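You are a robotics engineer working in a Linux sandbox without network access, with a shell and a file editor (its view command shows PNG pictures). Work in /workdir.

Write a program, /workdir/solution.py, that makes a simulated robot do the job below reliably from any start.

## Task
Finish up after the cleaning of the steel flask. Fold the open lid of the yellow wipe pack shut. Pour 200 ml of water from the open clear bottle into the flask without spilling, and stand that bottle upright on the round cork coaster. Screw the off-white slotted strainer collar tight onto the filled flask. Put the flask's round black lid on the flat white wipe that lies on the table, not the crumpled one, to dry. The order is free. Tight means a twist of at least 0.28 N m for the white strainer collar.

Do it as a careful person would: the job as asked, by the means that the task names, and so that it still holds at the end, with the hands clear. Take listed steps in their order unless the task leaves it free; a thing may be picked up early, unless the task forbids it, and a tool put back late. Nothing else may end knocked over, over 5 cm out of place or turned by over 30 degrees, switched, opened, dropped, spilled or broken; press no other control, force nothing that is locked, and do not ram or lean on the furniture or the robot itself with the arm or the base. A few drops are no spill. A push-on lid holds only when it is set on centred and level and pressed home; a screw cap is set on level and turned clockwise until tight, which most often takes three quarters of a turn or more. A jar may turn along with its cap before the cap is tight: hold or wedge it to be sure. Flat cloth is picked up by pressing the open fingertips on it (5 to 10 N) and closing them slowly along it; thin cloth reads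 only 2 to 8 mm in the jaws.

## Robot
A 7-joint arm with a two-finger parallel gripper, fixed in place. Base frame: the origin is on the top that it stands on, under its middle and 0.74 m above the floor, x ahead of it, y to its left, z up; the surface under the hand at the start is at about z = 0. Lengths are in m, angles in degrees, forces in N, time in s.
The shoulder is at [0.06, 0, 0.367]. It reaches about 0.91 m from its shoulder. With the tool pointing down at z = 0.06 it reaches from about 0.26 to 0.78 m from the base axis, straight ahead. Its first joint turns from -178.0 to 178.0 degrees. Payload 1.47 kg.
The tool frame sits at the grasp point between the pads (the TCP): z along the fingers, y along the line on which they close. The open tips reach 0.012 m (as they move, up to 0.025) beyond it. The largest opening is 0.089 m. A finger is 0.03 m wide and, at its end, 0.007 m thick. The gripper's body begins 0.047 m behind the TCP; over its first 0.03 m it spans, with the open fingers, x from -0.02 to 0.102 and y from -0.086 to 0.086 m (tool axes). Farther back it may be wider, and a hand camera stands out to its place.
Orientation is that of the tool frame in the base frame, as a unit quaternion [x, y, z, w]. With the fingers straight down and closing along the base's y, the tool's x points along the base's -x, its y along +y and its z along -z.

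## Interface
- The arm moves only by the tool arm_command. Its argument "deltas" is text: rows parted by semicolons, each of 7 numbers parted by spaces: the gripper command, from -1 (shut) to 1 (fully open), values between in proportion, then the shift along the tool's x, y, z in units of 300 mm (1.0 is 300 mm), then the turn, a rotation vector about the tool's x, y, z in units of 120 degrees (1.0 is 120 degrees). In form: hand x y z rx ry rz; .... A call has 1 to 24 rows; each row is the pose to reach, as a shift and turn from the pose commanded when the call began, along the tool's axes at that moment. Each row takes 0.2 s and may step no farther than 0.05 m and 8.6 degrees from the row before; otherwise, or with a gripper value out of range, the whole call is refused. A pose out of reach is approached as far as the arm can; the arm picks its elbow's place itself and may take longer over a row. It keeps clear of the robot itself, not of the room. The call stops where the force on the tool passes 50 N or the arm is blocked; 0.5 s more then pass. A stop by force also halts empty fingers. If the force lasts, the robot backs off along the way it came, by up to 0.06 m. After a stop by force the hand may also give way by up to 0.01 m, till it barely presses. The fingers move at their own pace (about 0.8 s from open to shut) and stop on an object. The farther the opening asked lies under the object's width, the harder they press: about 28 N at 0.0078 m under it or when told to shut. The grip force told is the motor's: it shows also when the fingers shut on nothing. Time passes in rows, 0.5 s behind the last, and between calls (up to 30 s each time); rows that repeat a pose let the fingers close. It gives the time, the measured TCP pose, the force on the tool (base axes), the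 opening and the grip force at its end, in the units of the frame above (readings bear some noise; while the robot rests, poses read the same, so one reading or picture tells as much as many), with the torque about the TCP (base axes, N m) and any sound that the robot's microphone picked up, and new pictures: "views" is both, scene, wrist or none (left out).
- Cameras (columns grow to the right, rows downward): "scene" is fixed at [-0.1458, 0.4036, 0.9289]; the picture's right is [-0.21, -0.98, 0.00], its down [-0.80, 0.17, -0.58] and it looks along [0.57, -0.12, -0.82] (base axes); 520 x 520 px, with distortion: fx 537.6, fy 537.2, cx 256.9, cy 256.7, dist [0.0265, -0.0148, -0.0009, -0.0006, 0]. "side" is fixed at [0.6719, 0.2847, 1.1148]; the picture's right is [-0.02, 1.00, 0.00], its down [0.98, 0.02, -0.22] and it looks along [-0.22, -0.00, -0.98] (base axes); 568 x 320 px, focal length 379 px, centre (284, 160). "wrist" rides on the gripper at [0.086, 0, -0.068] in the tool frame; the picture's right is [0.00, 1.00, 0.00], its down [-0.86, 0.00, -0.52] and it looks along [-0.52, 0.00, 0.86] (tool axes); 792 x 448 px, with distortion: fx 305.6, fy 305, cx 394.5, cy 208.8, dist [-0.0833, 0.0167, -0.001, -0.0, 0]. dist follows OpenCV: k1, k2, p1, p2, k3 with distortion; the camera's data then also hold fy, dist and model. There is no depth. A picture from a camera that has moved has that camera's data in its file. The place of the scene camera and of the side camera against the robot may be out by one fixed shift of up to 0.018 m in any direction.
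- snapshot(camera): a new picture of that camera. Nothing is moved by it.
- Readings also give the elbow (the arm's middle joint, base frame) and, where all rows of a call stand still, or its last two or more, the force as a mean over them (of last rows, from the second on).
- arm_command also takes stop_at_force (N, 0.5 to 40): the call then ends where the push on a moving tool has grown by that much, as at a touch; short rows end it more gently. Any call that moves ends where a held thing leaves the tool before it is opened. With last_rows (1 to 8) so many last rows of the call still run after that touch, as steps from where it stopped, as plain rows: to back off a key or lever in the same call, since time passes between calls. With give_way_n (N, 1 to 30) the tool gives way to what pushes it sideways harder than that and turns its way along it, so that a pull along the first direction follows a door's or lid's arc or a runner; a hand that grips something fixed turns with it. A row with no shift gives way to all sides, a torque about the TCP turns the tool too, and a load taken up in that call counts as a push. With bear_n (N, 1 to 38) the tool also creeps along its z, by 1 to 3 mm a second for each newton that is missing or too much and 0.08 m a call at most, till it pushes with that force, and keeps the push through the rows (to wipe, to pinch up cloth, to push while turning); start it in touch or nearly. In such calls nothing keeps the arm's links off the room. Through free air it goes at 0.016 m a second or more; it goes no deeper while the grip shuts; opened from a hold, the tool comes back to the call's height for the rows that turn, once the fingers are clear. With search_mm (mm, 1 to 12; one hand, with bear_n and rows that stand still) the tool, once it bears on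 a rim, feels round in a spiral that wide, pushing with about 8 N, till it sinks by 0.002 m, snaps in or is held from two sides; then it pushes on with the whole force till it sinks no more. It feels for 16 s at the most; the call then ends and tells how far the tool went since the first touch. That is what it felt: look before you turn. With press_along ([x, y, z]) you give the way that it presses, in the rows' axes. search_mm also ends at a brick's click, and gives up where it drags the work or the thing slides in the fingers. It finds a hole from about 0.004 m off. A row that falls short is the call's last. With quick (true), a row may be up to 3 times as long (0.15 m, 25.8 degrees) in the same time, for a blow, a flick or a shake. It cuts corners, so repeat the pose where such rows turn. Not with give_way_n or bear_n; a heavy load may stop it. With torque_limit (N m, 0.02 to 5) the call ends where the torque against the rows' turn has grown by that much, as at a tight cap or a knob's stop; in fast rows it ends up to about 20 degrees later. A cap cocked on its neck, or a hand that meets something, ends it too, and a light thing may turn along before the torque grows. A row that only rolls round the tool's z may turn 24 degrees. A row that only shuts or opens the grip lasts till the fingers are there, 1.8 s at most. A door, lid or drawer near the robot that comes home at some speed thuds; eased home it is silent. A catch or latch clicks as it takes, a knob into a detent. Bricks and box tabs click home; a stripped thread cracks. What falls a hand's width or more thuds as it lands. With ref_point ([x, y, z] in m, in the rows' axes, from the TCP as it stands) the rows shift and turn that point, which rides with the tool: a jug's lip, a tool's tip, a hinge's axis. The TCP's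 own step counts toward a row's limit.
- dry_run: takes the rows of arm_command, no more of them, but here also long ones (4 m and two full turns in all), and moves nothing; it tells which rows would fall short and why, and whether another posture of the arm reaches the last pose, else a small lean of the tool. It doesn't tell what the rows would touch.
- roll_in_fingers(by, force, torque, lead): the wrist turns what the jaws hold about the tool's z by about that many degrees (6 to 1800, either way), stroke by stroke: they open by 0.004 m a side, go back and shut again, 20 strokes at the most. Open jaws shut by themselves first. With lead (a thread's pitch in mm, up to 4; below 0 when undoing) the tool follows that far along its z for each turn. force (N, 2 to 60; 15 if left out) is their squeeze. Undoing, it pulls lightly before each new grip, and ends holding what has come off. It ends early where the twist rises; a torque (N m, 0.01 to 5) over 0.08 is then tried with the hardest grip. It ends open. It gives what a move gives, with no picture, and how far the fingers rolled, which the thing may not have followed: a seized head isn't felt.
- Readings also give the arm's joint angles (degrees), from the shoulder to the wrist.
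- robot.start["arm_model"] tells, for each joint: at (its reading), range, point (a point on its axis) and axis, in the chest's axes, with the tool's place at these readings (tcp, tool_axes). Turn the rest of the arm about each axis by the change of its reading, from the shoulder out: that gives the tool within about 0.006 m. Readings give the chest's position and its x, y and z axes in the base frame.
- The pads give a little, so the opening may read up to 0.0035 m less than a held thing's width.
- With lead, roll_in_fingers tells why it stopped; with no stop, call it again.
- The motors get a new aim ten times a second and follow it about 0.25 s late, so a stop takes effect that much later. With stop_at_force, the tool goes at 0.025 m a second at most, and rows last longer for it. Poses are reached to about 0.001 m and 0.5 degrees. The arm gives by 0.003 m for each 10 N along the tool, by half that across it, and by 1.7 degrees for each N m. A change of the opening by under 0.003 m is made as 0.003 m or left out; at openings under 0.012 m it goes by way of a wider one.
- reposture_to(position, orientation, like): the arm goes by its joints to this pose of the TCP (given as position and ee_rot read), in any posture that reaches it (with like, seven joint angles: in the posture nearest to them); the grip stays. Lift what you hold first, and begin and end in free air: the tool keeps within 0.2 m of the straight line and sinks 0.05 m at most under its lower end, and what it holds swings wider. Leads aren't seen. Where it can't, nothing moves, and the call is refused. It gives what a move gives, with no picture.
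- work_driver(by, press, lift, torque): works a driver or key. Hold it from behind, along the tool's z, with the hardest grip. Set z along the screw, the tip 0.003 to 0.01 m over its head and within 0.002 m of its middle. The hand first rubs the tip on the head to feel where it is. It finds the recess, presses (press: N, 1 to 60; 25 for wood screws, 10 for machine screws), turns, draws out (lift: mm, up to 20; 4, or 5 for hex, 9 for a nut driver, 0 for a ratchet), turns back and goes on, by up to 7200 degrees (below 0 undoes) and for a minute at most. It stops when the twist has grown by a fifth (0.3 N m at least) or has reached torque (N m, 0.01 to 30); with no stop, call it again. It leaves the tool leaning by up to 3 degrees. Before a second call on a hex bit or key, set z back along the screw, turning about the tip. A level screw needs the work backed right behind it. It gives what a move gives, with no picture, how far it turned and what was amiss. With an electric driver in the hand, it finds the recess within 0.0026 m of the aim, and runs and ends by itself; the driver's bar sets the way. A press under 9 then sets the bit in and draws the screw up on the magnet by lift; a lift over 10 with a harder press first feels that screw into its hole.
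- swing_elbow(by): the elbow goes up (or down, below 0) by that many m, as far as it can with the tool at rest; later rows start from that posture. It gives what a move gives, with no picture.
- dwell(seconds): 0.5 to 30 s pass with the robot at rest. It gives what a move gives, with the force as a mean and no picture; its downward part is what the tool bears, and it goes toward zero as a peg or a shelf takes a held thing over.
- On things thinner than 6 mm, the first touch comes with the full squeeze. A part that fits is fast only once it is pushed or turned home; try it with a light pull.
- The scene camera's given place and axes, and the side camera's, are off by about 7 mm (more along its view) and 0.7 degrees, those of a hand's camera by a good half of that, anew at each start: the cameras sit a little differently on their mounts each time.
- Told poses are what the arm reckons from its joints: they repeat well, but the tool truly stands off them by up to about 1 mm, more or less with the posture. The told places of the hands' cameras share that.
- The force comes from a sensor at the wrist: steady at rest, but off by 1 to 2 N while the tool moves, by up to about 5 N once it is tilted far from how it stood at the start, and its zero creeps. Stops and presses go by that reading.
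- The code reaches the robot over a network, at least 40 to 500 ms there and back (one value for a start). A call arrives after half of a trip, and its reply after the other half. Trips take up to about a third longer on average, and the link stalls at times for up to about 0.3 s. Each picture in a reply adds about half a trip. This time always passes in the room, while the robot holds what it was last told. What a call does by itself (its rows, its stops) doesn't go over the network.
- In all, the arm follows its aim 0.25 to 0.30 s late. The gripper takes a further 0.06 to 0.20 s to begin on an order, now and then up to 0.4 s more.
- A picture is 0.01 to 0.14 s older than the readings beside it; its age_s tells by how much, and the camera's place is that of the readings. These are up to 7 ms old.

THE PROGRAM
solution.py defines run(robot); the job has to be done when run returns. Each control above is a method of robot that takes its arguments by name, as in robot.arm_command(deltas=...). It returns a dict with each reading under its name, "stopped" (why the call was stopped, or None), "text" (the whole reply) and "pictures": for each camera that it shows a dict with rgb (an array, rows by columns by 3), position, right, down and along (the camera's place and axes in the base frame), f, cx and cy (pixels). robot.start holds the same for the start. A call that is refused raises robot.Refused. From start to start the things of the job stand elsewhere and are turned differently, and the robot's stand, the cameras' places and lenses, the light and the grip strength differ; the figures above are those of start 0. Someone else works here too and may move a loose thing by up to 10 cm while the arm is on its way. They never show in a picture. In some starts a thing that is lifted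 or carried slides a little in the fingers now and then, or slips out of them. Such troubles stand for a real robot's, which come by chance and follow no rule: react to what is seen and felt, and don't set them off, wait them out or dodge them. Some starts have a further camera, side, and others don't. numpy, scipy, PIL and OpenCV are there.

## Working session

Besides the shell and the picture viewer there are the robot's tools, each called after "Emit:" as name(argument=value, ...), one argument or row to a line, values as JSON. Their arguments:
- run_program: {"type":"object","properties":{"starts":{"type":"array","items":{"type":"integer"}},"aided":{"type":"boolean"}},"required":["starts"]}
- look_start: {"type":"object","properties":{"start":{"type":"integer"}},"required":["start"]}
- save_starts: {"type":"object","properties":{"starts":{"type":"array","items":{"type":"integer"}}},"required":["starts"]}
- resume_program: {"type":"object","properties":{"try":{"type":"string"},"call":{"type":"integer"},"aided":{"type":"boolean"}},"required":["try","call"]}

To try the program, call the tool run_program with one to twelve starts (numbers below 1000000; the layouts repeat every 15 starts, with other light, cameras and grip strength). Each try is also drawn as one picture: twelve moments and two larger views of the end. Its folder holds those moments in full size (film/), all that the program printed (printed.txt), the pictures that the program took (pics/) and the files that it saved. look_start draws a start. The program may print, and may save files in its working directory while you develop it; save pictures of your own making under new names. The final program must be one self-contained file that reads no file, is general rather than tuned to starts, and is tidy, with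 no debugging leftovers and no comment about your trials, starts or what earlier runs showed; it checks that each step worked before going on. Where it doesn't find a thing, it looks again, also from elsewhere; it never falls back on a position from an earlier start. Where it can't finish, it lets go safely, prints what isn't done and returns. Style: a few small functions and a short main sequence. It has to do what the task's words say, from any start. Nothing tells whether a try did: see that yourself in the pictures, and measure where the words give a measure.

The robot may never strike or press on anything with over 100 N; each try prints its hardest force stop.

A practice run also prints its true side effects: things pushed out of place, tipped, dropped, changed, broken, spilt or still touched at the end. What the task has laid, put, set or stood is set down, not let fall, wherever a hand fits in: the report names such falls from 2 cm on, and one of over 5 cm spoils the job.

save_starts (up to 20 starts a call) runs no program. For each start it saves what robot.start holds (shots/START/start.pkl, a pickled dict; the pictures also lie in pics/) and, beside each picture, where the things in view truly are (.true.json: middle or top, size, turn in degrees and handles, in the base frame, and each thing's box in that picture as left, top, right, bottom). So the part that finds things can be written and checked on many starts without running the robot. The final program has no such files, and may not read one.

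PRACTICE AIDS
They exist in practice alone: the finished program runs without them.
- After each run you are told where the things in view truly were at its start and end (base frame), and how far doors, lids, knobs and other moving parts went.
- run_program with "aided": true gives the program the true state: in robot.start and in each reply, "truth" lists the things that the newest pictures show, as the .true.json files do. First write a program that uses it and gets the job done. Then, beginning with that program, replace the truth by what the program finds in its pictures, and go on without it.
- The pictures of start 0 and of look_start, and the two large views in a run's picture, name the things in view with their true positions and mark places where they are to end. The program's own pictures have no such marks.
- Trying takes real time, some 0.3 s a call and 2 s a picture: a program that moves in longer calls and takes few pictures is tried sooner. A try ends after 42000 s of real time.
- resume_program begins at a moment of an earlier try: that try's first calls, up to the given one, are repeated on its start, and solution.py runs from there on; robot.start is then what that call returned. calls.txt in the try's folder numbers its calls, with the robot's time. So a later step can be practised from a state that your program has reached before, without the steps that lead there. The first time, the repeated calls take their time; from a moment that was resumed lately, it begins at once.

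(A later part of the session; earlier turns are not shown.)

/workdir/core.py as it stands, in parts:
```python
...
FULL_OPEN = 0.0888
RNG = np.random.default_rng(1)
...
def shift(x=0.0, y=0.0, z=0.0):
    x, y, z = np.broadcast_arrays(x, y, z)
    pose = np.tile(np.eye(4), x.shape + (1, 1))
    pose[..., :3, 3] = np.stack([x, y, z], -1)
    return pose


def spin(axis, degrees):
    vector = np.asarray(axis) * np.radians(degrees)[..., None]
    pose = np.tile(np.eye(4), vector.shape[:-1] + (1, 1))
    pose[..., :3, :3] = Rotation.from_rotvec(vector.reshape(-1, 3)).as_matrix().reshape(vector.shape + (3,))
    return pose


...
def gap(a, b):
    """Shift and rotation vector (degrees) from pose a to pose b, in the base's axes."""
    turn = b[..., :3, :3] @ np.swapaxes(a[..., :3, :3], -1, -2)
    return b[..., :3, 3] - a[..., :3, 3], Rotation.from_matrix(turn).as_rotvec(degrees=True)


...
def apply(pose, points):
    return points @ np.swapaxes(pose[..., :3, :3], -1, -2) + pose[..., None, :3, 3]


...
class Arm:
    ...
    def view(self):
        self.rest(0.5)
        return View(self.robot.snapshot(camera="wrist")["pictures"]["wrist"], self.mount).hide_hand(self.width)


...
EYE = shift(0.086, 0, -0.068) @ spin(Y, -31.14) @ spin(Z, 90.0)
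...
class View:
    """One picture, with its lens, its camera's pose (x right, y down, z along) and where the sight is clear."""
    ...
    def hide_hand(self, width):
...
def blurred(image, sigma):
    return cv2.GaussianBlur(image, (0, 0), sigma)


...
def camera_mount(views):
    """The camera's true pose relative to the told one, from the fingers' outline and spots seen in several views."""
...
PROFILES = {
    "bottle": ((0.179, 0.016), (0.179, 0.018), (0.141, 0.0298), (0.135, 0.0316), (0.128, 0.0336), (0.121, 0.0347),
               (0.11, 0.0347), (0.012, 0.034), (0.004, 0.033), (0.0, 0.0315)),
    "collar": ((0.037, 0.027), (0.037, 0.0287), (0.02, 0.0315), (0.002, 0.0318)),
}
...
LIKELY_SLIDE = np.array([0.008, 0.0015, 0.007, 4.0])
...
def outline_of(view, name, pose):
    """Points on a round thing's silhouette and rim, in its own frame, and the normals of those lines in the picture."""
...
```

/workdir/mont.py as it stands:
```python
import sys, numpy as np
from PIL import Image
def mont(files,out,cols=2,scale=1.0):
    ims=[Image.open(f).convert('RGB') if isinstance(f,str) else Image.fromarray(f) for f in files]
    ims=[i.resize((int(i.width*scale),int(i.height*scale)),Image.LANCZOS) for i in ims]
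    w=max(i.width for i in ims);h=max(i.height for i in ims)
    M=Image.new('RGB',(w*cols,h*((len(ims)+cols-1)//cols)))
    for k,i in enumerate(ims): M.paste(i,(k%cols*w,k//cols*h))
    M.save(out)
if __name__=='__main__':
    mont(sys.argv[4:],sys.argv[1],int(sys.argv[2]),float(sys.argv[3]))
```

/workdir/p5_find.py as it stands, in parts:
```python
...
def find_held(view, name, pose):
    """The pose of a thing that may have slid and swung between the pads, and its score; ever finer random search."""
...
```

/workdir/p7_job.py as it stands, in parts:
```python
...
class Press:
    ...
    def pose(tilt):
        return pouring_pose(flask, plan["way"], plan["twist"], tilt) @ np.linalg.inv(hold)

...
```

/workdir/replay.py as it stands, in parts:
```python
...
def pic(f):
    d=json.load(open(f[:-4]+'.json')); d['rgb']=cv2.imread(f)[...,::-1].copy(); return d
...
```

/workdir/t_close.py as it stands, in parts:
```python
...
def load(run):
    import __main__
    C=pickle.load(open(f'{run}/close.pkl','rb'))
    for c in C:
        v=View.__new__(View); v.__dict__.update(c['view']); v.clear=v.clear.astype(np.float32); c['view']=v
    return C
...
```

View /workdir/runs/038_start147/film.png

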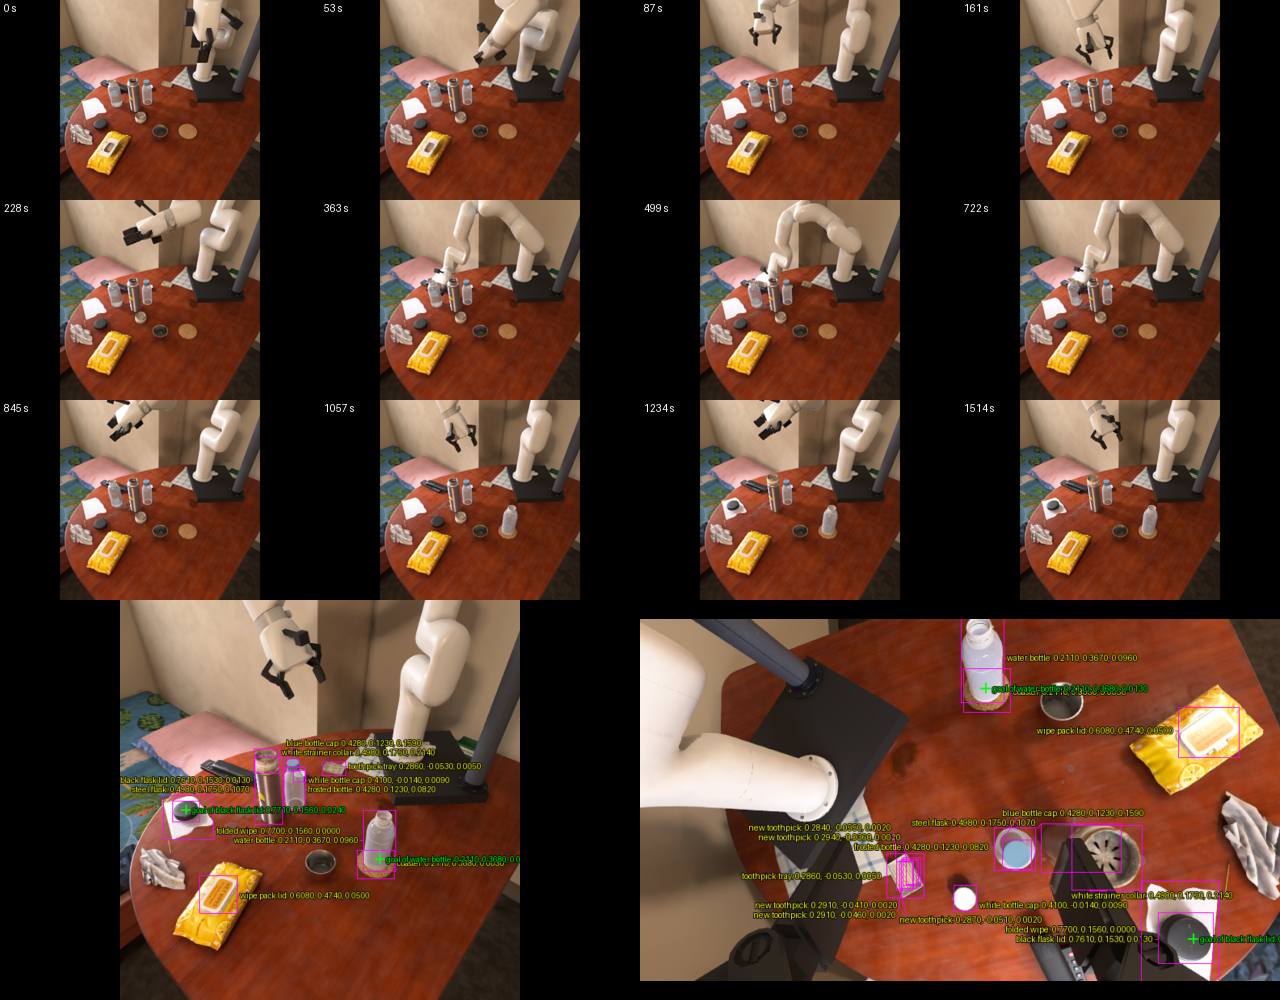

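```bash
cd /workdir && P=runs/038_start147/pics; python3 mont.py v/m147.png 2 1.0 $P/270_wrist.png $P/276_wrist.png $P/283_wrist.png $P/297_wrist.png $P/391_wrist.png $P/396_wrist.png $P/403_wrist.png $P/416_wrist.png; cat replay.py; cat $P/270_wrist.json; cat t_109b.py | head -30
```

```text
from p7_job import *
from devtools import layout
import json,glob,re,pickle
def pic(f):
    d=json.load(open(f[:-4]+'.json')); d['rgb']=cv2.imread(f)[...,::-1].copy(); return d
def rounds(run):
    """list of (step before, views); first is the bearings round"""
    log=open(run+'/log.txt').read(); top=float(re.search(r'top (\S+)',log)[1]); mount=pickle.load(open(run+'/mount.pkl','rb'))
    F=[f for f in sorted(glob.glob(run+'/pics/*wrist.png'),key=lambda f:int(f.split('/')[-1].split('_')[0]))[1:]]
    Zs=np.array([json.load(open(f[:-4]+'.json'))['position'][2] for f in F]); hi=np.abs(Zs-top-.5)<.003; hi[:6]|=np.abs(Zs[:6]-Zs[0])<.003
    F=[f for f,h in zip(F,hi) if h]; R=[]; step=''
    for l in log.splitlines():
        if 'STEP' in l: step=l.split('STEP ')[1]
        if ' seen ' in l: R.append((step,len(eval(re.search(r'views (\[.*?\])',l)[1])))); step='-'
    R=[('bearings',len(F)-sum(n for _,n in R))]+R; k=0
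    for s,n in R:
        yield s,(lambda fs=F[k:k+n]:[View(pic(f),mount).hide_hand(FULL_OPEN) for f in fs]); k+=n
def top_of(run): return float(re.search(r'top (\S+)',open(run+'/log.txt').read())[1])
{"position": [0.5161, 0.1197, 0.4149], "right": [0.6018, 0.4218, -0.6782], "down": [0.2415, -0.9055, -0.3489], "along": [-0.7613, 0.0462, -0.6467], "f": 305.6, "cx": 394.5, "cy": 208.8, "fy": 305.0, "dist": [-0.0833, 0.0167, -0.001, -0.0, 0], "model": "radial", "age_s": 0.109}from replay import *
import mont,t_close
np.set_printoptions(suppress=True,precision=4)
def crop(v,r,label):
    im=v.rgb.copy(); a=np.linspace(0,2*np.pi,60)
    c=v.pixels(apply(r,np.array([[0,0,.02]])))[0]; x0,y0=int(c[0]-70),int(c[1]-90)
    im=np.pad(im,((0,100),(0,0),(0,0)))[y0:y0+140,x0:x0+140]; im=cv2.resize(im,None,fx=3,fy=3,interpolation=cv2.INTER_CUBIC)
    lo,hi=np.percentile(im[60:300,130:290],(1,99)); im=np.clip((im-lo)/(hi-lo)*255,0,255).astype(np.uint8)
    for h in (.01,.02,.03,.04):
        x,y=(v.pixels(apply(r,np.array([[.0325,0,h]])))[0]-(x0,y0))*3
        cv2.line(im,(int(x-20),int(y)),(int(x),int(y)),(255,0,0),1); cv2.putText(im,'%d'%(h*1e3),(int(x-45),int(y+4)),0,.4,(255,0,0))
    cv2.putText(im,label,(5,20),0,.6,(0,255,0),2); return im
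ims=[]
for s in (90,93,92,91,94,95,96):
    run='runs/031_start%d'%s; W=re.findall(r'WEIGHT (\S+)',open(run+'/log.txt').read())
    c=[c for c in t_close.load(run) if c['kind']=='slide' and c['name']=='bottle'][4]
    r,_=find_held(c['view'],'bottle',c['pose']); ims.append(crop(c['view'],r,'%d: %s'%(s,W[1])))
run='runs/032_start109/pics/'
m=shift(0.0004 , 0.00166, 0.00009)@spin(np.array([-0.14376,  0.40028,  0.33059]),1.0)
v0=View(pic(run+'176_wrist.png'),m); T0=v0.told@np.linalg.inv(EYE); goal=T0@shift(z=.06)
foot=goal@shift(z=.006); f=shift(*foot[:2,3],0.0005)
heading=np.degrees(np.arctan2(goal[1,2],goal[0,2])); hold=np.linalg.inv(goal)@f@spin(Z,heading)
v=View(pic(run+'292_wrist.png'),m); T=v.told@np.linalg.inv(EYE); r,s=find_held(v,'bottle',T@hold); ims.append(crop(v,r,'109'))
mont.mont(ims,'v/109b.png',4,.9)
```

View /workdir/v/m147.png

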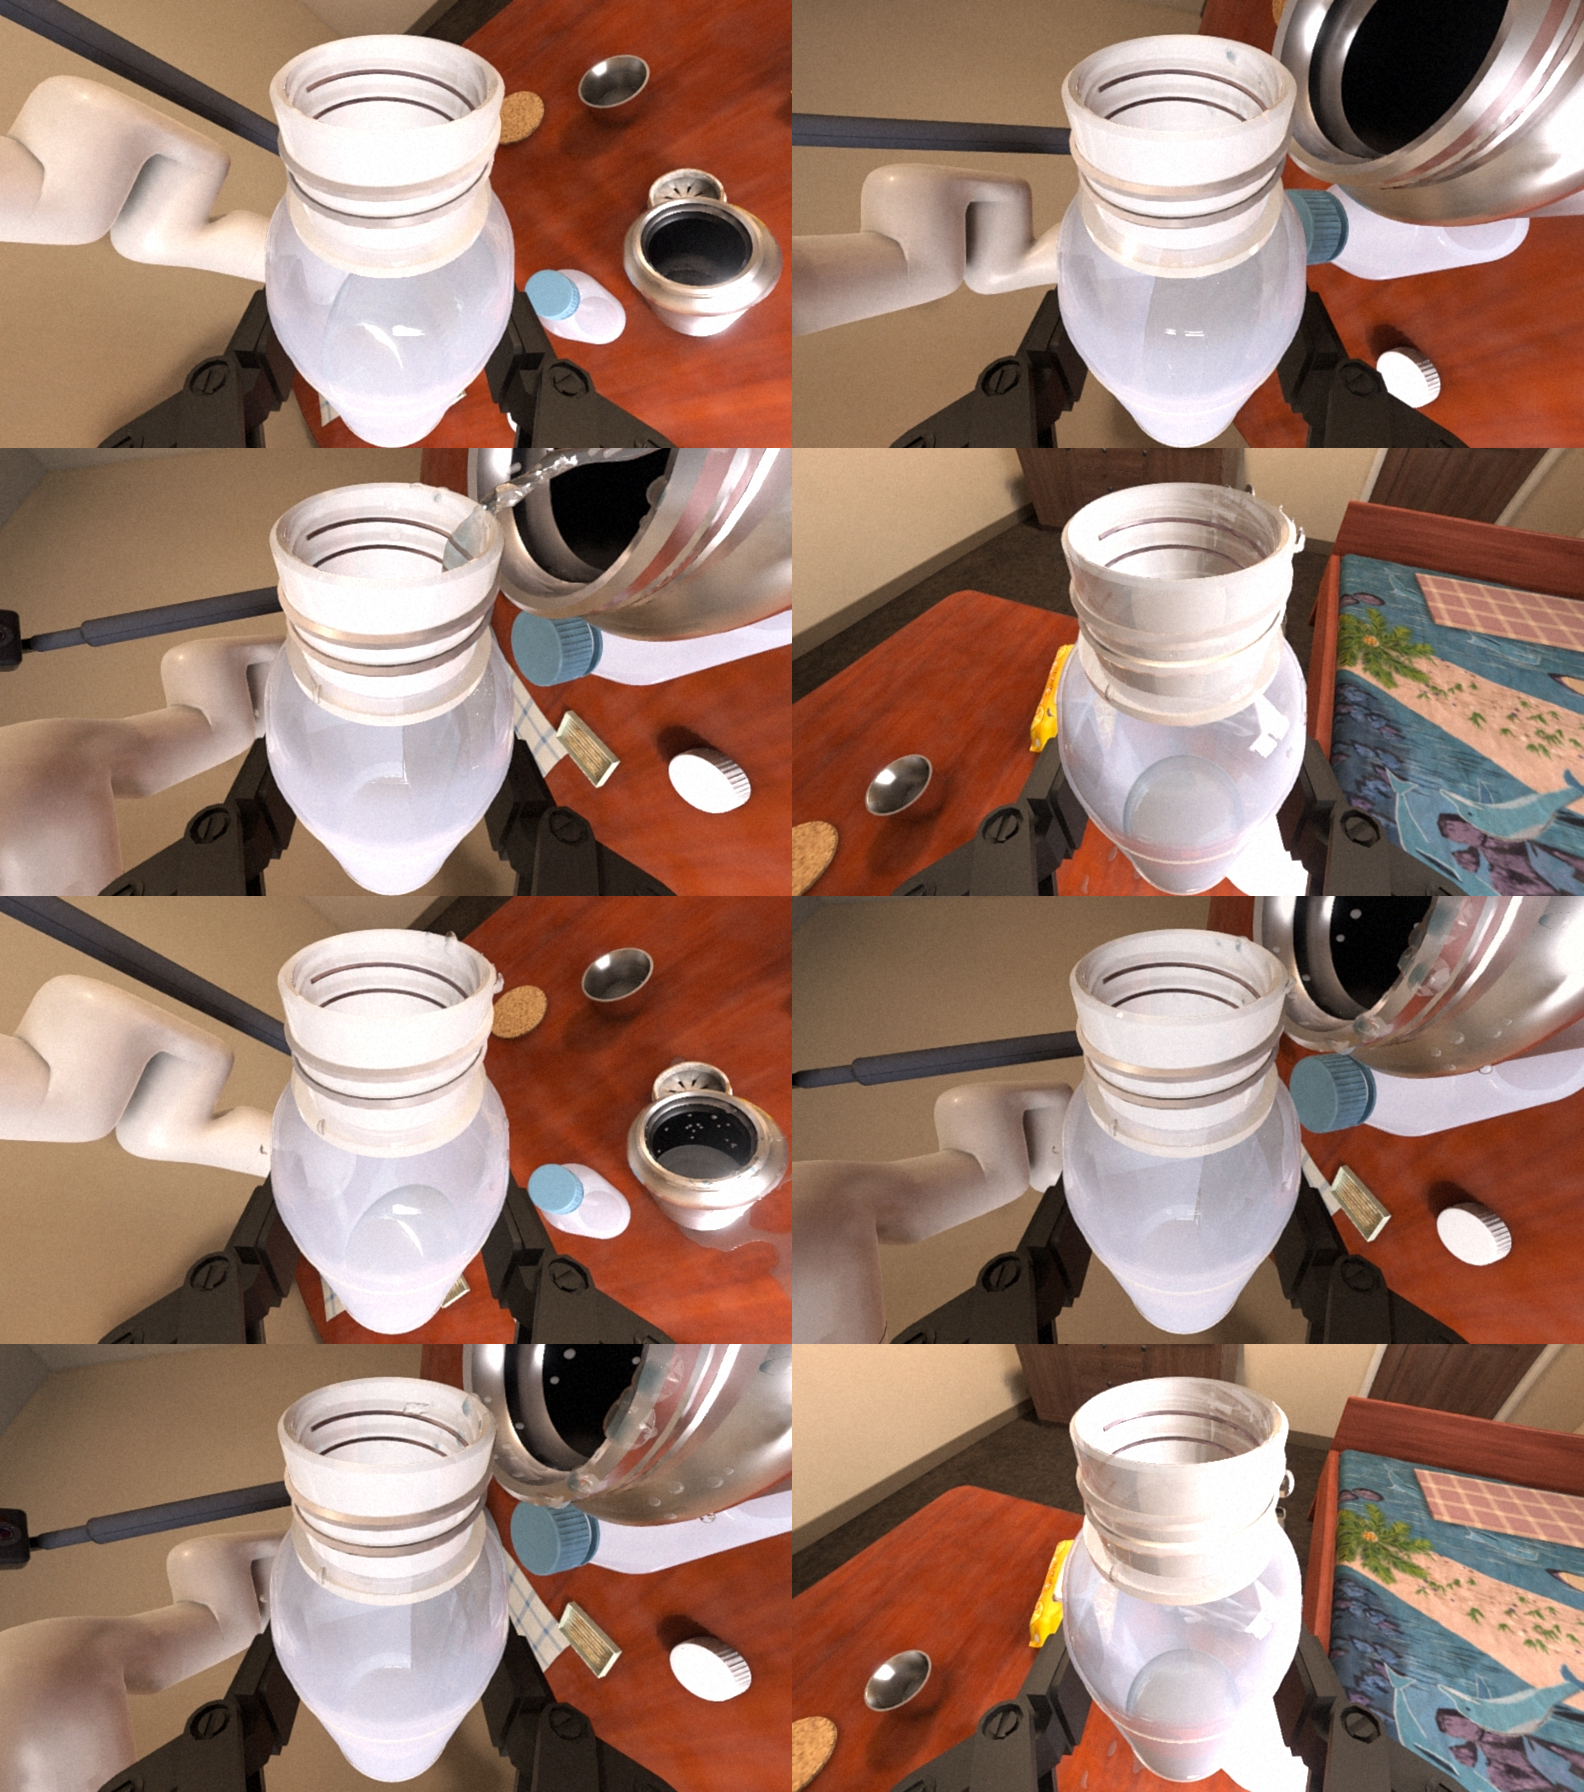

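```bash
cd /workdir && cat > t_147.py <<'E'
from replay import *
import p5_find
np.set_printoptions(suppress=True,precision=2)
run='runs/038_start147/pics/'
V=[View(pic(run+'%03d_wrist.png'%n)).hide_hand(FULL_OPEN) for n in (51,57,64,69,78,83)]
m=camera_mount(V); print(gap(np.eye(4),m)); pickle.dump(m,open('v/m147.pkl','wb'))
v0=View(pic(run+'178_wrist.png'),m); T0=v0.told@np.linalg.inv(EYE); goal=T0@shift(z=.06)
foot=goal@shift(z=.006); f=shift(*foot[:2,3],0.0005)
heading=np.degrees(np.arctan2(goal[1,2],goal[0,2])); hold=hold0=np.linalg.inv(goal)@f@spin(Z,heading)
def show(pose,r,s):
    mm,t=gap(np.eye(4),np.linalg.inv(pose)@r); top=(np.linalg.inv(pose)@r@(0,0,.179,1))[:3]-(0,0,.179)
    return 'foot %s top %s swing %.1f score %.3f tilt %.1f'%((mm*1e3).round(1),(top*1e3).round(1),t[1],s,np.degrees(np.arccos(r[2,2].clip(-1,1))))
for n in (270,276,279,283,297):
    v=View(pic(run+'%d_wrist.png'%n),m); T=v.told@np.linalg.inv(EYE)
    R=[find_held(v,'bottle',T@hold) for k in range(12 if n==283 else 3)]
    for r,s in R: print(n,show(T@hold,r,s))
    if n==283: pickle.dump((hold,R),open('v/h147.pkl','wb'))
    else: hold=np.linalg.inv(T)@R[0][0]
E
python3 t_147.py
```

```text
(array([ 0., -0.,  0.]), array([-0.02,  0.  , -0.33]))
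270 foot [-0.1  0.1  0.2] top [4.3 0.1 0.1] swing 1.4 score 0.411 tilt 45.0
270 foot [-0.   0.1  0.1] top [4.2 0.1 0.1] swing 1.4 score 0.411 tilt 45.0
270 foot [-0.   0.1  0.2] top [4.3 0.1 0.1] swing 1.4 score 0.411 tilt 45.0
276 foot [ 0.1  0.  -0.1] top [ 0.2  0.  -0.1] swing 0.0 score 0.398 tilt 76.2
276 foot [ 0.1  0.  -0. ] top [ 0.1  0.  -0. ] swing -0.0 score 0.398 tilt 76.2
276 foot [ 0.  0. -0.] top [ 0.1  0.  -0. ] swing 0.0 score 0.398 tilt 76.2
279 foot [-0. -0.  0.] top [-0.1 -0.   0. ] swing -0.0 score 0.399 tilt 77.0
279 foot [ 0.1 -0.   0. ] top [-0.1 -0.   0. ] swing -0.1 score 0.399 tilt 76.9
279 foot [-0. -0.  0.] top [-0.1 -0.   0. ] swing -0.0 score 0.399 tilt 77.0
283 foot [ 0.  -0.1  0.1] top [-0.2 -0.1  0.1] swing -0.1 score 0.380 tilt 91.3
283 foot [ 0.1 -0.1  0.1] top [-0.2 -0.1  0.1] swing -0.1 score 0.380 tilt 91.3
283 foot [ 0.  -0.1  0.1] top [-0.2 -0.1  0.1] swing -0.1 score 0.380 tilt 91.3
283 foot [ 0.1 -0.1  0.1] top [-0.2 -0.1  0.1] swing -0.1 score 0.380 tilt 91.3
283 foot [-0.9 -0.2 -2.2] top [17.  -0.2 -3.1] swing 5.7 score 0.397 tilt 92.8
283 foot [-0.  -0.1  0.1] top [-0.3 -0.1  0.1] swing -0.1 score 0.376 tilt 91.3
283 foot [ 0.1 -0.1  0.1] top [-0.2 -0.1  0.1] swing -0.1 score 0.380 tilt 91.3
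283 foot [ 0.  -0.1  0.1] top [-0.2 -0.1  0.1] swing -0.1 score 0.380 tilt 91.3
283 foot [ 0.  -0.1  0.1] top [-0.3 -0.1  0.1] swing -0.1 score 0.380 tilt 91.3
283 foot [ 0.  -0.1  0.1] top [-0.3 -0.1  0.1] swing -0.1 score 0.380 tilt 91.3
283 foot [ 0.1 -0.1  0.1] top [-0.2 -0.1  0.1] swing -0.1 score 0.380 tilt 91.3
283 foot [ 0.1 -0.1  0.1] top [-0.2 -0.1  0.1] swing -0.1 score 0.380 tilt 91.3
297 foot [ 0.3  0.1 -0. ] top [-0.4  0.1 -0. ] swing -0.2 score 0.402 tilt 1.0
297 foot [ 0.3  0.2 -0. ] top [-0.4  0.2 -0. ] swing -0.2 score 0.402 tilt 1.0
297 foot [ 0.3  0.1 -0. ] top [-0.4  0.1 -0. ] swing -0.2 score 0.402 tilt 1.0
```

```bash
cd /workdir
cat t_close.py | head -12; cat > t_jump.py <<'E'
from replay import *
import t_close,sys,os
def fit(view,name,pose,start,spread,blurs,n):
    def posed(slides):
        g=shift(z=0.6*PROFILES[name][0][0]); return pose@g@shift(*slides[:,:3].T)@spin(Y,slides[:,3])@np.linalg.inv(g)
    slides=np.array([start],float)
    for blur in blurs:
        points,normals=outline_of(view,name,posed(slides[:1])[0])
        slides=np.vstack([slides,np.resize(slides,(n,4))+spread*RNG.normal(size=(n,4))])
        pixels=view.pixels(apply(posed(slides),points)); smooth=blurred(np.sqrt(view.rgb,dtype=np.float32),blur)
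        inner,outer=(cv2.remap(smooth,np.float32(pixels+side*normals),None,cv2.INTER_LINEAR,borderMode=cv2.BORDER_REPLICATE) for side in (blur,-blur))
        c=np.linalg.norm(inner-outer,axis=-1); raw=(c/(c+2)).mean(1); sc=raw-0.02*np.linalg.norm(slides/LIKELY_SLIDE,axis=1)
        o=np.argsort(-sc); slides,spread=slides[o[:int(12*blur)]],spread*.6
    return np.append(slides[0],raw[o[0]])
if __name__=='__main__':
    k=int(sys.argv[1]); out=[]
    for f in sorted(glob.glob('runs/03[015]_*/close.pkl'))[k::2]:
        run=os.path.dirname(f)
        for i,c in enumerate([c for c in t_close.load(run) if c['kind']=='slide']):
            a=(c['view'],c['name'],c['pose']); R=[fit(*a,[0,0,0,0],LIKELY_SLIDE*.08,(1.5,1.2,1,1),500)]
            R+=[fit(*a,[0,0,0,0],LIKELY_SLIDE,(3,2.5,2,1.5,1.2,1,1,1),4000)]
            R+=[fit(*a,RNG.normal(size=4)*LIKELY_SLIDE*[1,0,.7,1],LIKELY_SLIDE*.5,(2.5,2,1.5,1.2,1,1,1),800) for _ in range(8)]
            out.append((run,i,c['name'],np.array(R)))
        pickle.dump(out,open('v/jump%d.pkl'%k,'wb'))
E
(OMP_NUM_THREADS=1 python3 t_jump.py 0 > v/j0.txt 2>&1 &); OMP_NUM_THREADS=1 timeout 570 python3 t_jump.py 1; cat v/j0.txt; pgrep -f t_jump
```

```text
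import pickle,sys
from p6_moves import *
def load(run):
    import __main__
    C=pickle.load(open(f'{run}/close.pkl','rb'))
    for c in C:
        v=View.__new__(View); v.__dict__.update(c['view']); v.clear=v.clear.astype(np.float32); c['view']=v
    return C
def draw(c,pose=None):
    v=c['view']; img=v.rgb.copy(); img[v.clear==0]//=2; pose=c['pose'] if pose is None else pose
    for h,rs in CIRCLES.get(c['name'],{}).items():
        for r in rs:
/workdir/p5_find.py:90: RuntimeWarning: invalid value encountered in divide
  return rings[shown], normals[shown] / np.linalg.norm(normals[shown], axis=1, keepdims=True)
```

```bash
cd /workdir && cat > t_jump2.py <<'E'
import pickle,numpy as np
np.set_printoptions(suppress=True,precision=3,linewidth=200)
O=pickle.load(open('v/jump0.pkl','rb'))+pickle.load(open('v/jump1.pkl','rb')); L=np.array([.008,.0015,.007,4])
print(len(O)); rows=[]
for run,i,name,R in O:
    R=R[~np.isnan(R).any(1)]
    H=.179 if name=='bottle' else .037
    top=lambda r: np.array([r[0]+.4*H*np.radians(r[3]),r[1],r[2]])*1e3
    loc=R[0]; far=[r for r in R[1:] if np.linalg.norm(top(r)-top(loc))>3]
    if far:
        b=max(far,key=lambda r:r[4]-.02*np.linalg.norm(r[:4]/L)); gain=b[4]-loc[4]
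        chosen=np.linalg.norm(top(R[1])-top(loc))>3
        rows.append((gain,run[5:],i,name,'loc top',top(loc).round(1),'sw %.1f s %.3f'%tuple(loc[3:]),'far top',top(b).round(1),'sw %.1f s %.3f'%tuple(b[3:]),'pen %.3f'%(.02*np.linalg.norm(b[:4]/L)),'WIDE' if chosen else ''))
for r in sorted(rows,key=lambda r:-r[0])[:60]: print('%.3f'%r[0],*r[1:])
E
python3 t_jump2.py
```

```text
213
0.334 030_start89 0 bottle loc top [-1.9 -0.1 -0.2] sw -0.7 s 0.146 far top [ 2.5  0.4 -8.7] sw -1.2 s 0.480 pen 0.028 WIDE
0.328 035_start131 0 bottle loc top [-1.6  0.1 -1.3] sw -0.2 s 0.140 far top [-2.2  0.2 -6.5] sw -4.8 s 0.468 pen 0.032 WIDE
0.210 031_start68 0 bottle loc top [-0.9 -0.   1.5] sw -0.0 s 0.201 far top [  3.4  -0.4 -23.2] sw 0.8 s 0.410 pen 0.067 WIDE
0.140 030_start87 4 bottle loc top [ 1.  -0.5 -0.6] sw 0.3 s 0.314 far top [ 4.9 -1.5 11.6] sw 1.8 s 0.453 pen 0.040 WIDE
0.121 035_start127 4 bottle loc top [-1.   0.   0.9] sw -1.2 s 0.291 far top [2.1 0.8 8.2] sw -0.1 s 0.412 pen 0.026 WIDE
0.109 035_start127 1 bottle loc top [ 0.4 -0.5 -0.4] sw 0.0 s 0.376 far top [ -4.   -0.7 -11.2] sw -1.8 s 0.485 pen 0.035 WIDE
0.107 030_start89 1 bottle loc top [-1.   0.1 -2.9] sw -0.3 s 0.390 far top [-5.1 -0.  -1.7] sw -4.3 s 0.496 pen 0.022 WIDE
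0.096 035_start121 3 bottle loc top [-1.5 -0.3 -0.8] sw -0.7 s 0.320 far top [-4.6 -0.3 -0.3] sw -3.4 s 0.415 pen 0.018 WIDE
0.090 030_start68 4 bottle loc top [ 1.  -0.5  0.5] sw 0.1 s 0.298 far top [ -1.5  -0.3 -12. ] sw -1.0 s 0.388 pen 0.035 
0.077 031_start96 0 bottle loc top [-1.8 -0.1  0.3] sw -0.3 s 0.337 far top [-3.  -0.6 -7.4] sw -1.9 s 0.415 pen 0.025 
0.073 031_start100 4 bottle loc top [-1.2  0.4  1.6] sw -0.3 s 0.315 far top [10.1  1.2  0.2] sw 9.4 s 0.389 pen 0.050 
0.066 030_start87 3 bottle loc top [0.3 0.2 0. ] sw 0.0 s 0.385 far top [ -4.1   1.  -11.8] sw -1.9 s 0.451 pen 0.038 WIDE
0.064 031_start97 0 bottle loc top [ 2.7 -0.1 -0.8] sw 0.4 s 0.407 far top [ -1.3  -0.9 -11.7] sw -1.3 s 0.471 pen 0.036 
0.063 035_start129 0 bottle loc top [2.8 0.  0.3] sw -0.4 s 0.306 far top [6.  0.2 0. ] sw 0.8 s 0.368 pen 0.014 WIDE
0.058 031_start92 1 bottle loc top [-0.7 -0.3  0.2] sw -0.2 s 0.427 far top [-3.8 -0.5 -7.5] sw -1.2 s 0.484 pen 0.024 WIDE
0.057 030_start76 0 bottle loc top [ 0.9  0.  -1.2] sw 0.1 s 0.321 far top [ 4.1  0.5 -1.5] sw 1.3 s 0.378 pen 0.012 WIDE
0.054 035_start124 0 bottle loc top [-3.   0.   0.6] sw -0.7 s 0.378 far top [-0.1  0.9 -0.7] sw 1.3 s 0.432 pen 0.014 WIDE
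0.053 031_start97 3 bottle loc top [ 0.7  0.1 -0.3] sw 0.0 s 0.407 far top [ -2.6   0.4 -10.6] sw -1.0 s 0.460 pen 0.031 WIDE
0.049 035_start127 0 bottle loc top [ 3.   0.  -0.9] sw 0.6 s 0.423 far top [ -1.7  -0.1 -11.6] sw -1.2 s 0.472 pen 0.034 
0.048 031_start91 2 bottle loc top [-0.6 -0.5  0.1] sw -0.0 s 0.431 far top [ -5.   -0.9 -10.4] sw -1.8 s 0.479 pen 0.034 WIDE
0.042 031_start68 3 bottle loc top [-0.3  0.3 -0.1] sw -0.1 s 0.362 far top [ -4.4   1.3 -10.9] sw -2.0 s 0.404 pen 0.037 
0.042 031_start97 2 bottle loc top [-0.7  0.2  0.3] sw -0.0 s 0.431 far top [ -3.9   0.5 -10.1] sw -1.1 s 0.473 pen 0.031 
0.039 031_start91 1 bottle loc top [-0.5  0.1  0.2] sw -0.2 s 0.439 far top [ -5.2  -0.1 -10.1] sw -2.1 s 0.479 pen 0.031 
0.039 035_start122 1 bottle loc top [ 0.5  0.2 -0.7] sw -0.0 s 0.343 far top [-2.1  0.9 -8.8] sw -1.6 s 0.382 pen 0.029 WIDE
0.038 031_start92 2 bottle loc top [ 0.   0.1 -0.2] sw -0.1 s 0.447 far top [-3.7  0.3 -7.5] sw -1.2 s 0.485 pen 0.023 
0.038 031_start100 5 collar loc top [-0.9  0.   0.7] sw -0.1 s 0.463 far top [ 1.6 -0.6  2.6] sw 2.0 s 0.501 pen 0.015 WIDE
0.037 031_start96 3 bottle loc top [ 0.1  0.1 -0.4] sw 0.3 s 0.400 far top [-2.8  0.6 -7.3] sw -2.0 s 0.437 pen 0.025 WIDE
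0.037 031_start92 4 bottle loc top [ 2.   0.3 -0. ] sw -0.2 s 0.373 far top [7.2 0.9 7.6] sw 1.7 s 0.410 pen 0.029 WIDE
0.037 031_start96 4 bottle loc top [-2.2  0.2  1.2] sw -0.4 s 0.313 far top [ 4. -0.  9.] sw 4.7 s 0.349 pen 0.035 WIDE
0.036 035_start123 0 bottle loc top [ 1.5  0.1 -1.4] sw -0.1 s 0.400 far top [ 4.6  0.7 -2.1] sw 1.1 s 0.436 pen 0.015 
0.034 031_start91 3 bottle loc top [ 0.3  0.  -0.5] sw 0.1 s 0.423 far top [ -4.2  -0.1 -11. ] sw -1.8 s 0.458 pen 0.033 
0.030 030_start87 0 bottle loc top [ 3.3  0.3 -1.1] sw 0.9 s 0.410 far top [15.9  0.9 -4.4] sw 5.0 s 0.440 pen 0.039 
0.030 031_start93 1 bottle loc top [-0.5  0.5  0.8] sw -0.2 s 0.355 far top [18.8  0.8 -2.8] sw 6.4 s 0.385 pen 0.044 
0.029 035_start128 3 bottle loc top [ 0.6  0.1 -0.2] sw -0.1 s 0.399 far top [-2.8  0.5 -7.7] sw -1.3 s 0.428 pen 0.024 
0.029 031_start93 0 bottle loc top [ 1.5  0.2 -1.9] sw -0.0 s 0.387 far top [ 5.1 -0.6 -3. ] sw 1.1 s 0.416 pen 0.016 WIDE
0.028 035_start128 2 bottle loc top [-0.3  0.2  0.5] sw -0.2 s 0.419 far top [-3.6  0.2 -7. ] sw -1.2 s 0.447 pen 0.022 
0.026 031_start96 2 bottle loc top [ 0.2 -0.  -0. ] sw 0.1 s 0.407 far top [-2.7  0.7 -7. ] sw -1.7 s 0.433 pen 0.024 
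0.025 031_start96 1 bottle loc top [-0.2  0.   0. ] sw -0.2 s 0.403 far top [-3.2  0.7 -6.9] sw -2.0 s 0.428 pen 0.024 
0.024 035_start128 0 bottle loc top [ 0.7  0.2 -0.3] sw -0.6 s 0.386 far top [ 3.9 -0.2 -0.8] sw 0.5 s 0.410 pen 0.009 
0.023 035_start120 4 bottle loc top [-1.8  0.2  2.4] sw 0.2 s 0.429 far top [ 1.2 -0.7  0.2] sw 1.3 s 0.452 pen 0.012 WIDE
0.023 030_start68 0 bottle loc top [ 0.1 -0.5 -0.4] sw 0.2 s 0.334 far top [-4.7  0.2 -6.7] sw -1.6 s 0.357 pen 0.022 
0.019 030_start87 2 bottle loc top [-0.2 -0.1 -0.1] sw -0.1 s 0.393 far top [-5.3  0.2 -5.8] sw -2.1 s 0.413 pen 0.021 
0.018 030_start68 3 bottle loc top [-0.4  0.2 -0.2] sw -0.2 s 0.368 far top [18.5 -0.5 -2.6] sw 6.3 s 0.386 pen 0.043 
0.017 030_start68 1 bottle loc top [-1.8  0.1  0.8] sw -0.2 s 0.345 far top [1.9 0.8 0.7] sw 1.2 s 0.361 pen 0.012 
0.015 035_start121 1 bottle loc top [-0.  -0.1 -0.2] sw -0.0 s 0.399 far top [ -0.2   0.4 -12.2] sw 0.2 s 0.415 pen 0.035 
0.014 031_start100 3 bottle loc top [ 0.3 -0.  -0.2] sw -0.1 s 0.442 far top [-7.  -0.2  1.4] sw -7.5 s 0.456 pen 0.038 
0.014 031_start97 1 bottle loc top [-0.   0.3 -0.2] sw -0.2 s 0.430 far top [-8.9  0.1  1.1] sw -8.4 s 0.444 pen 0.042 
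0.012 035_start130 4 bottle loc top [ 0.6  0.2 -0. ] sw 0.4 s 0.378 far top [  0.1   0.7 -11.6] sw 0.4 s 0.390 pen 0.035 
0.011 035_start121 2 bottle loc top [ 0.1  0.  -0.3] sw -0.0 s 0.405 far top [ -0.1   0.4 -12.2] sw 0.2 s 0.416 pen 0.035 
0.011 035_start122 0 bottle loc top [-0.6 -0.5  0.2] sw -0.2 s 0.352 far top [-1.2  0.7 -9.7] sw -2.1 s 0.363 pen 0.032 
0.010 030_start76 1 bottle loc top [ 0.3 -0.2 -0.2] sw -0.0 s 0.348 far top [13.7 -0.5 -3. ] sw 4.5 s 0.359 pen 0.032 
0.008 030_start83 1 bottle loc top [1.1 0.3 0.5] sw 0.6 s 0.327 far top [11.   0.6 -1.8] sw 4.1 s 0.335 pen 0.027 
0.008 035_start128 4 bottle loc top [-0.3 -0.   1.3] sw 0.2 s 0.378 far top [ 3.2  0.1 -0.3] sw 1.3 s 0.386 pen 0.008 WIDE
0.008 031_start99 2 bottle loc top [ 0.1 -0.1 -0. ] sw 0.1 s 0.385 far top [-1.7  0.4 -9.9] sw -0.9 s 0.392 pen 0.029 
0.007 031_start99 8 bottle loc top [ 0.1 -0.2  0.1] sw -0.1 s 0.363 far top [-1.5  0.1 -9.8] sw -0.9 s 0.370 pen 0.028 
0.006 030_start82 4 bottle loc top [1.2 0.2 1. ] sw 0.8 s 0.377 far top [-3.6  0.3 -9.6] sw -1.1 s 0.383 pen 0.029 
0.003 031_start97 4 bottle loc top [ 0.  -0.2  1.1] sw 0.0 s 0.408 far top [ 3.1 -0.  -0.2] sw 1.1 s 0.411 pen 0.007 
0.002 030_start87 1 bottle loc top [-0.2 -0.2 -0. ] sw -0.2 s 0.403 far top [-5.2 -0.1 -5.8] sw -2.2 s 0.405 pen 0.021 
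0.001 031_start100 1 bottle loc top [-0.6 -0.3 -0.1] sw -0.2 s 0.463 far top [-8.4 -0.4  1.8] sw -6.6 s 0.465 pen 0.034 
0.001 035_start121 0 bottle loc top [-1.8 -0.3 -0.7] sw -0.8 s 0.420 far top [-8.6 -0.3  0.3] sw -7.2 s 0.421 pen 0.036 
```

```bash
cd /workdir
cat > t_sil0.py <<'E'
from t_jump import *
import mont
def draw(v,r,col,im):
    p,_=outline_of(v,'bottle',r)
    for x,y in v.pixels(apply(r,p)): cv2.circle(im,(int(x),int(y)),1,col,-1)
def posed(pose,s):
    g=shift(z=0.6*.179); return pose@g@shift(*s[:3])@spin(Y,s[3])@np.linalg.inv(g)
O=pickle.load(open('v/jump0.pkl','rb'))+pickle.load(open('v/jump1.pkl','rb')); L=np.array([.008,.0015,.007,4]); ims=[]
for key,k in (('035_start122',1),('035_start127',1),('031_start93',1),('030_start89',0),('031_start97',0),('031_start68',0)):
    run,i,name,R=[o for o in O if key in o[0] and o[1]==k][0]; c=[c for c in t_close.load(run) if c['kind']=='slide'][k]
    far=[r for r in R[1:] if np.linalg.norm((r-R[0])[:4]/L)>.8]; b=max(far,key=lambda r:r[4])
    im=c['view'].rgb.copy(); draw(c['view'],posed(c['pose'],R[0]),(0,200,0),im); draw(c['view'],posed(c['pose'],b),(255,0,255),im)
    cv2.putText(im,key,(200,20),0,.6,(255,255,0),2); ims.append(im[:,190:610])
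mont.mont(ims,'v/sil0.png',3,1.0)
E
python3 t_sil0.py; cat t_prof.py | head -20
```

```text
import glob
from t_close import *
from p7_job import *
V=[]
for run in sorted(glob.glob('runs/026_start*')):
    C=[c for c in load(run) if c['name']=='bottle']
    for k,c in enumerate(C):
        if c['kind']=='slide' or k==0: V.append((run[-2:],c['kind'],c['view'],c['pose']))
KZ=np.array([0,.004,.012,.03,.05,.07,.09,.11,.12,.128,.135,.141,.147,.152])
R0=np.array([.028,.031,.0325,.0325,.0325,.0325,.0325,.0325,.0325,.0325,.0315,.0295,.0265,.023])
from scipy.interpolate import PchipInterpolator as PI
def outline(view,pose,R,rn):
    eye=(np.linalg.inv(pose)@view.pose)[:3,3]; rho,phi=np.hypot(*eye[:2]),np.arctan2(eye[1],eye[0])
    z=np.concatenate([np.linspace(0.001,.12,25),np.linspace(.121,.146,25)]); f=PI(KZ,R); r=f(z); c=(r+f(z,1)*(eye[2]-z))/rho
    ok=np.abs(c)<1; z,r,a=z[ok],r[ok],np.arccos(c[ok])
    Zs=np.concatenate([z,z,np.full(30,.1788),np.zeros(10)]); A=np.concatenate([a,-a,np.linspace(1.45,2*np.pi-1.45,30),np.linspace(-.5,.5,10)])+phi
    return Zs,A
def pts(Zs,A,R,rn):
    r=np.where(Zs>.17,rn,PI(KZ,R)(np.minimum(Zs,.152))); return np.stack([r*np.cos(A),r*np.sin(A),Zs],1)
def moved(pose,x): return pose@shift(x[0]/1e3,x[1]/1e3,x[2]/1e3+.105)@spin(Y,x[3])@spin(X,x[4])@shift(z=-.105)
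```

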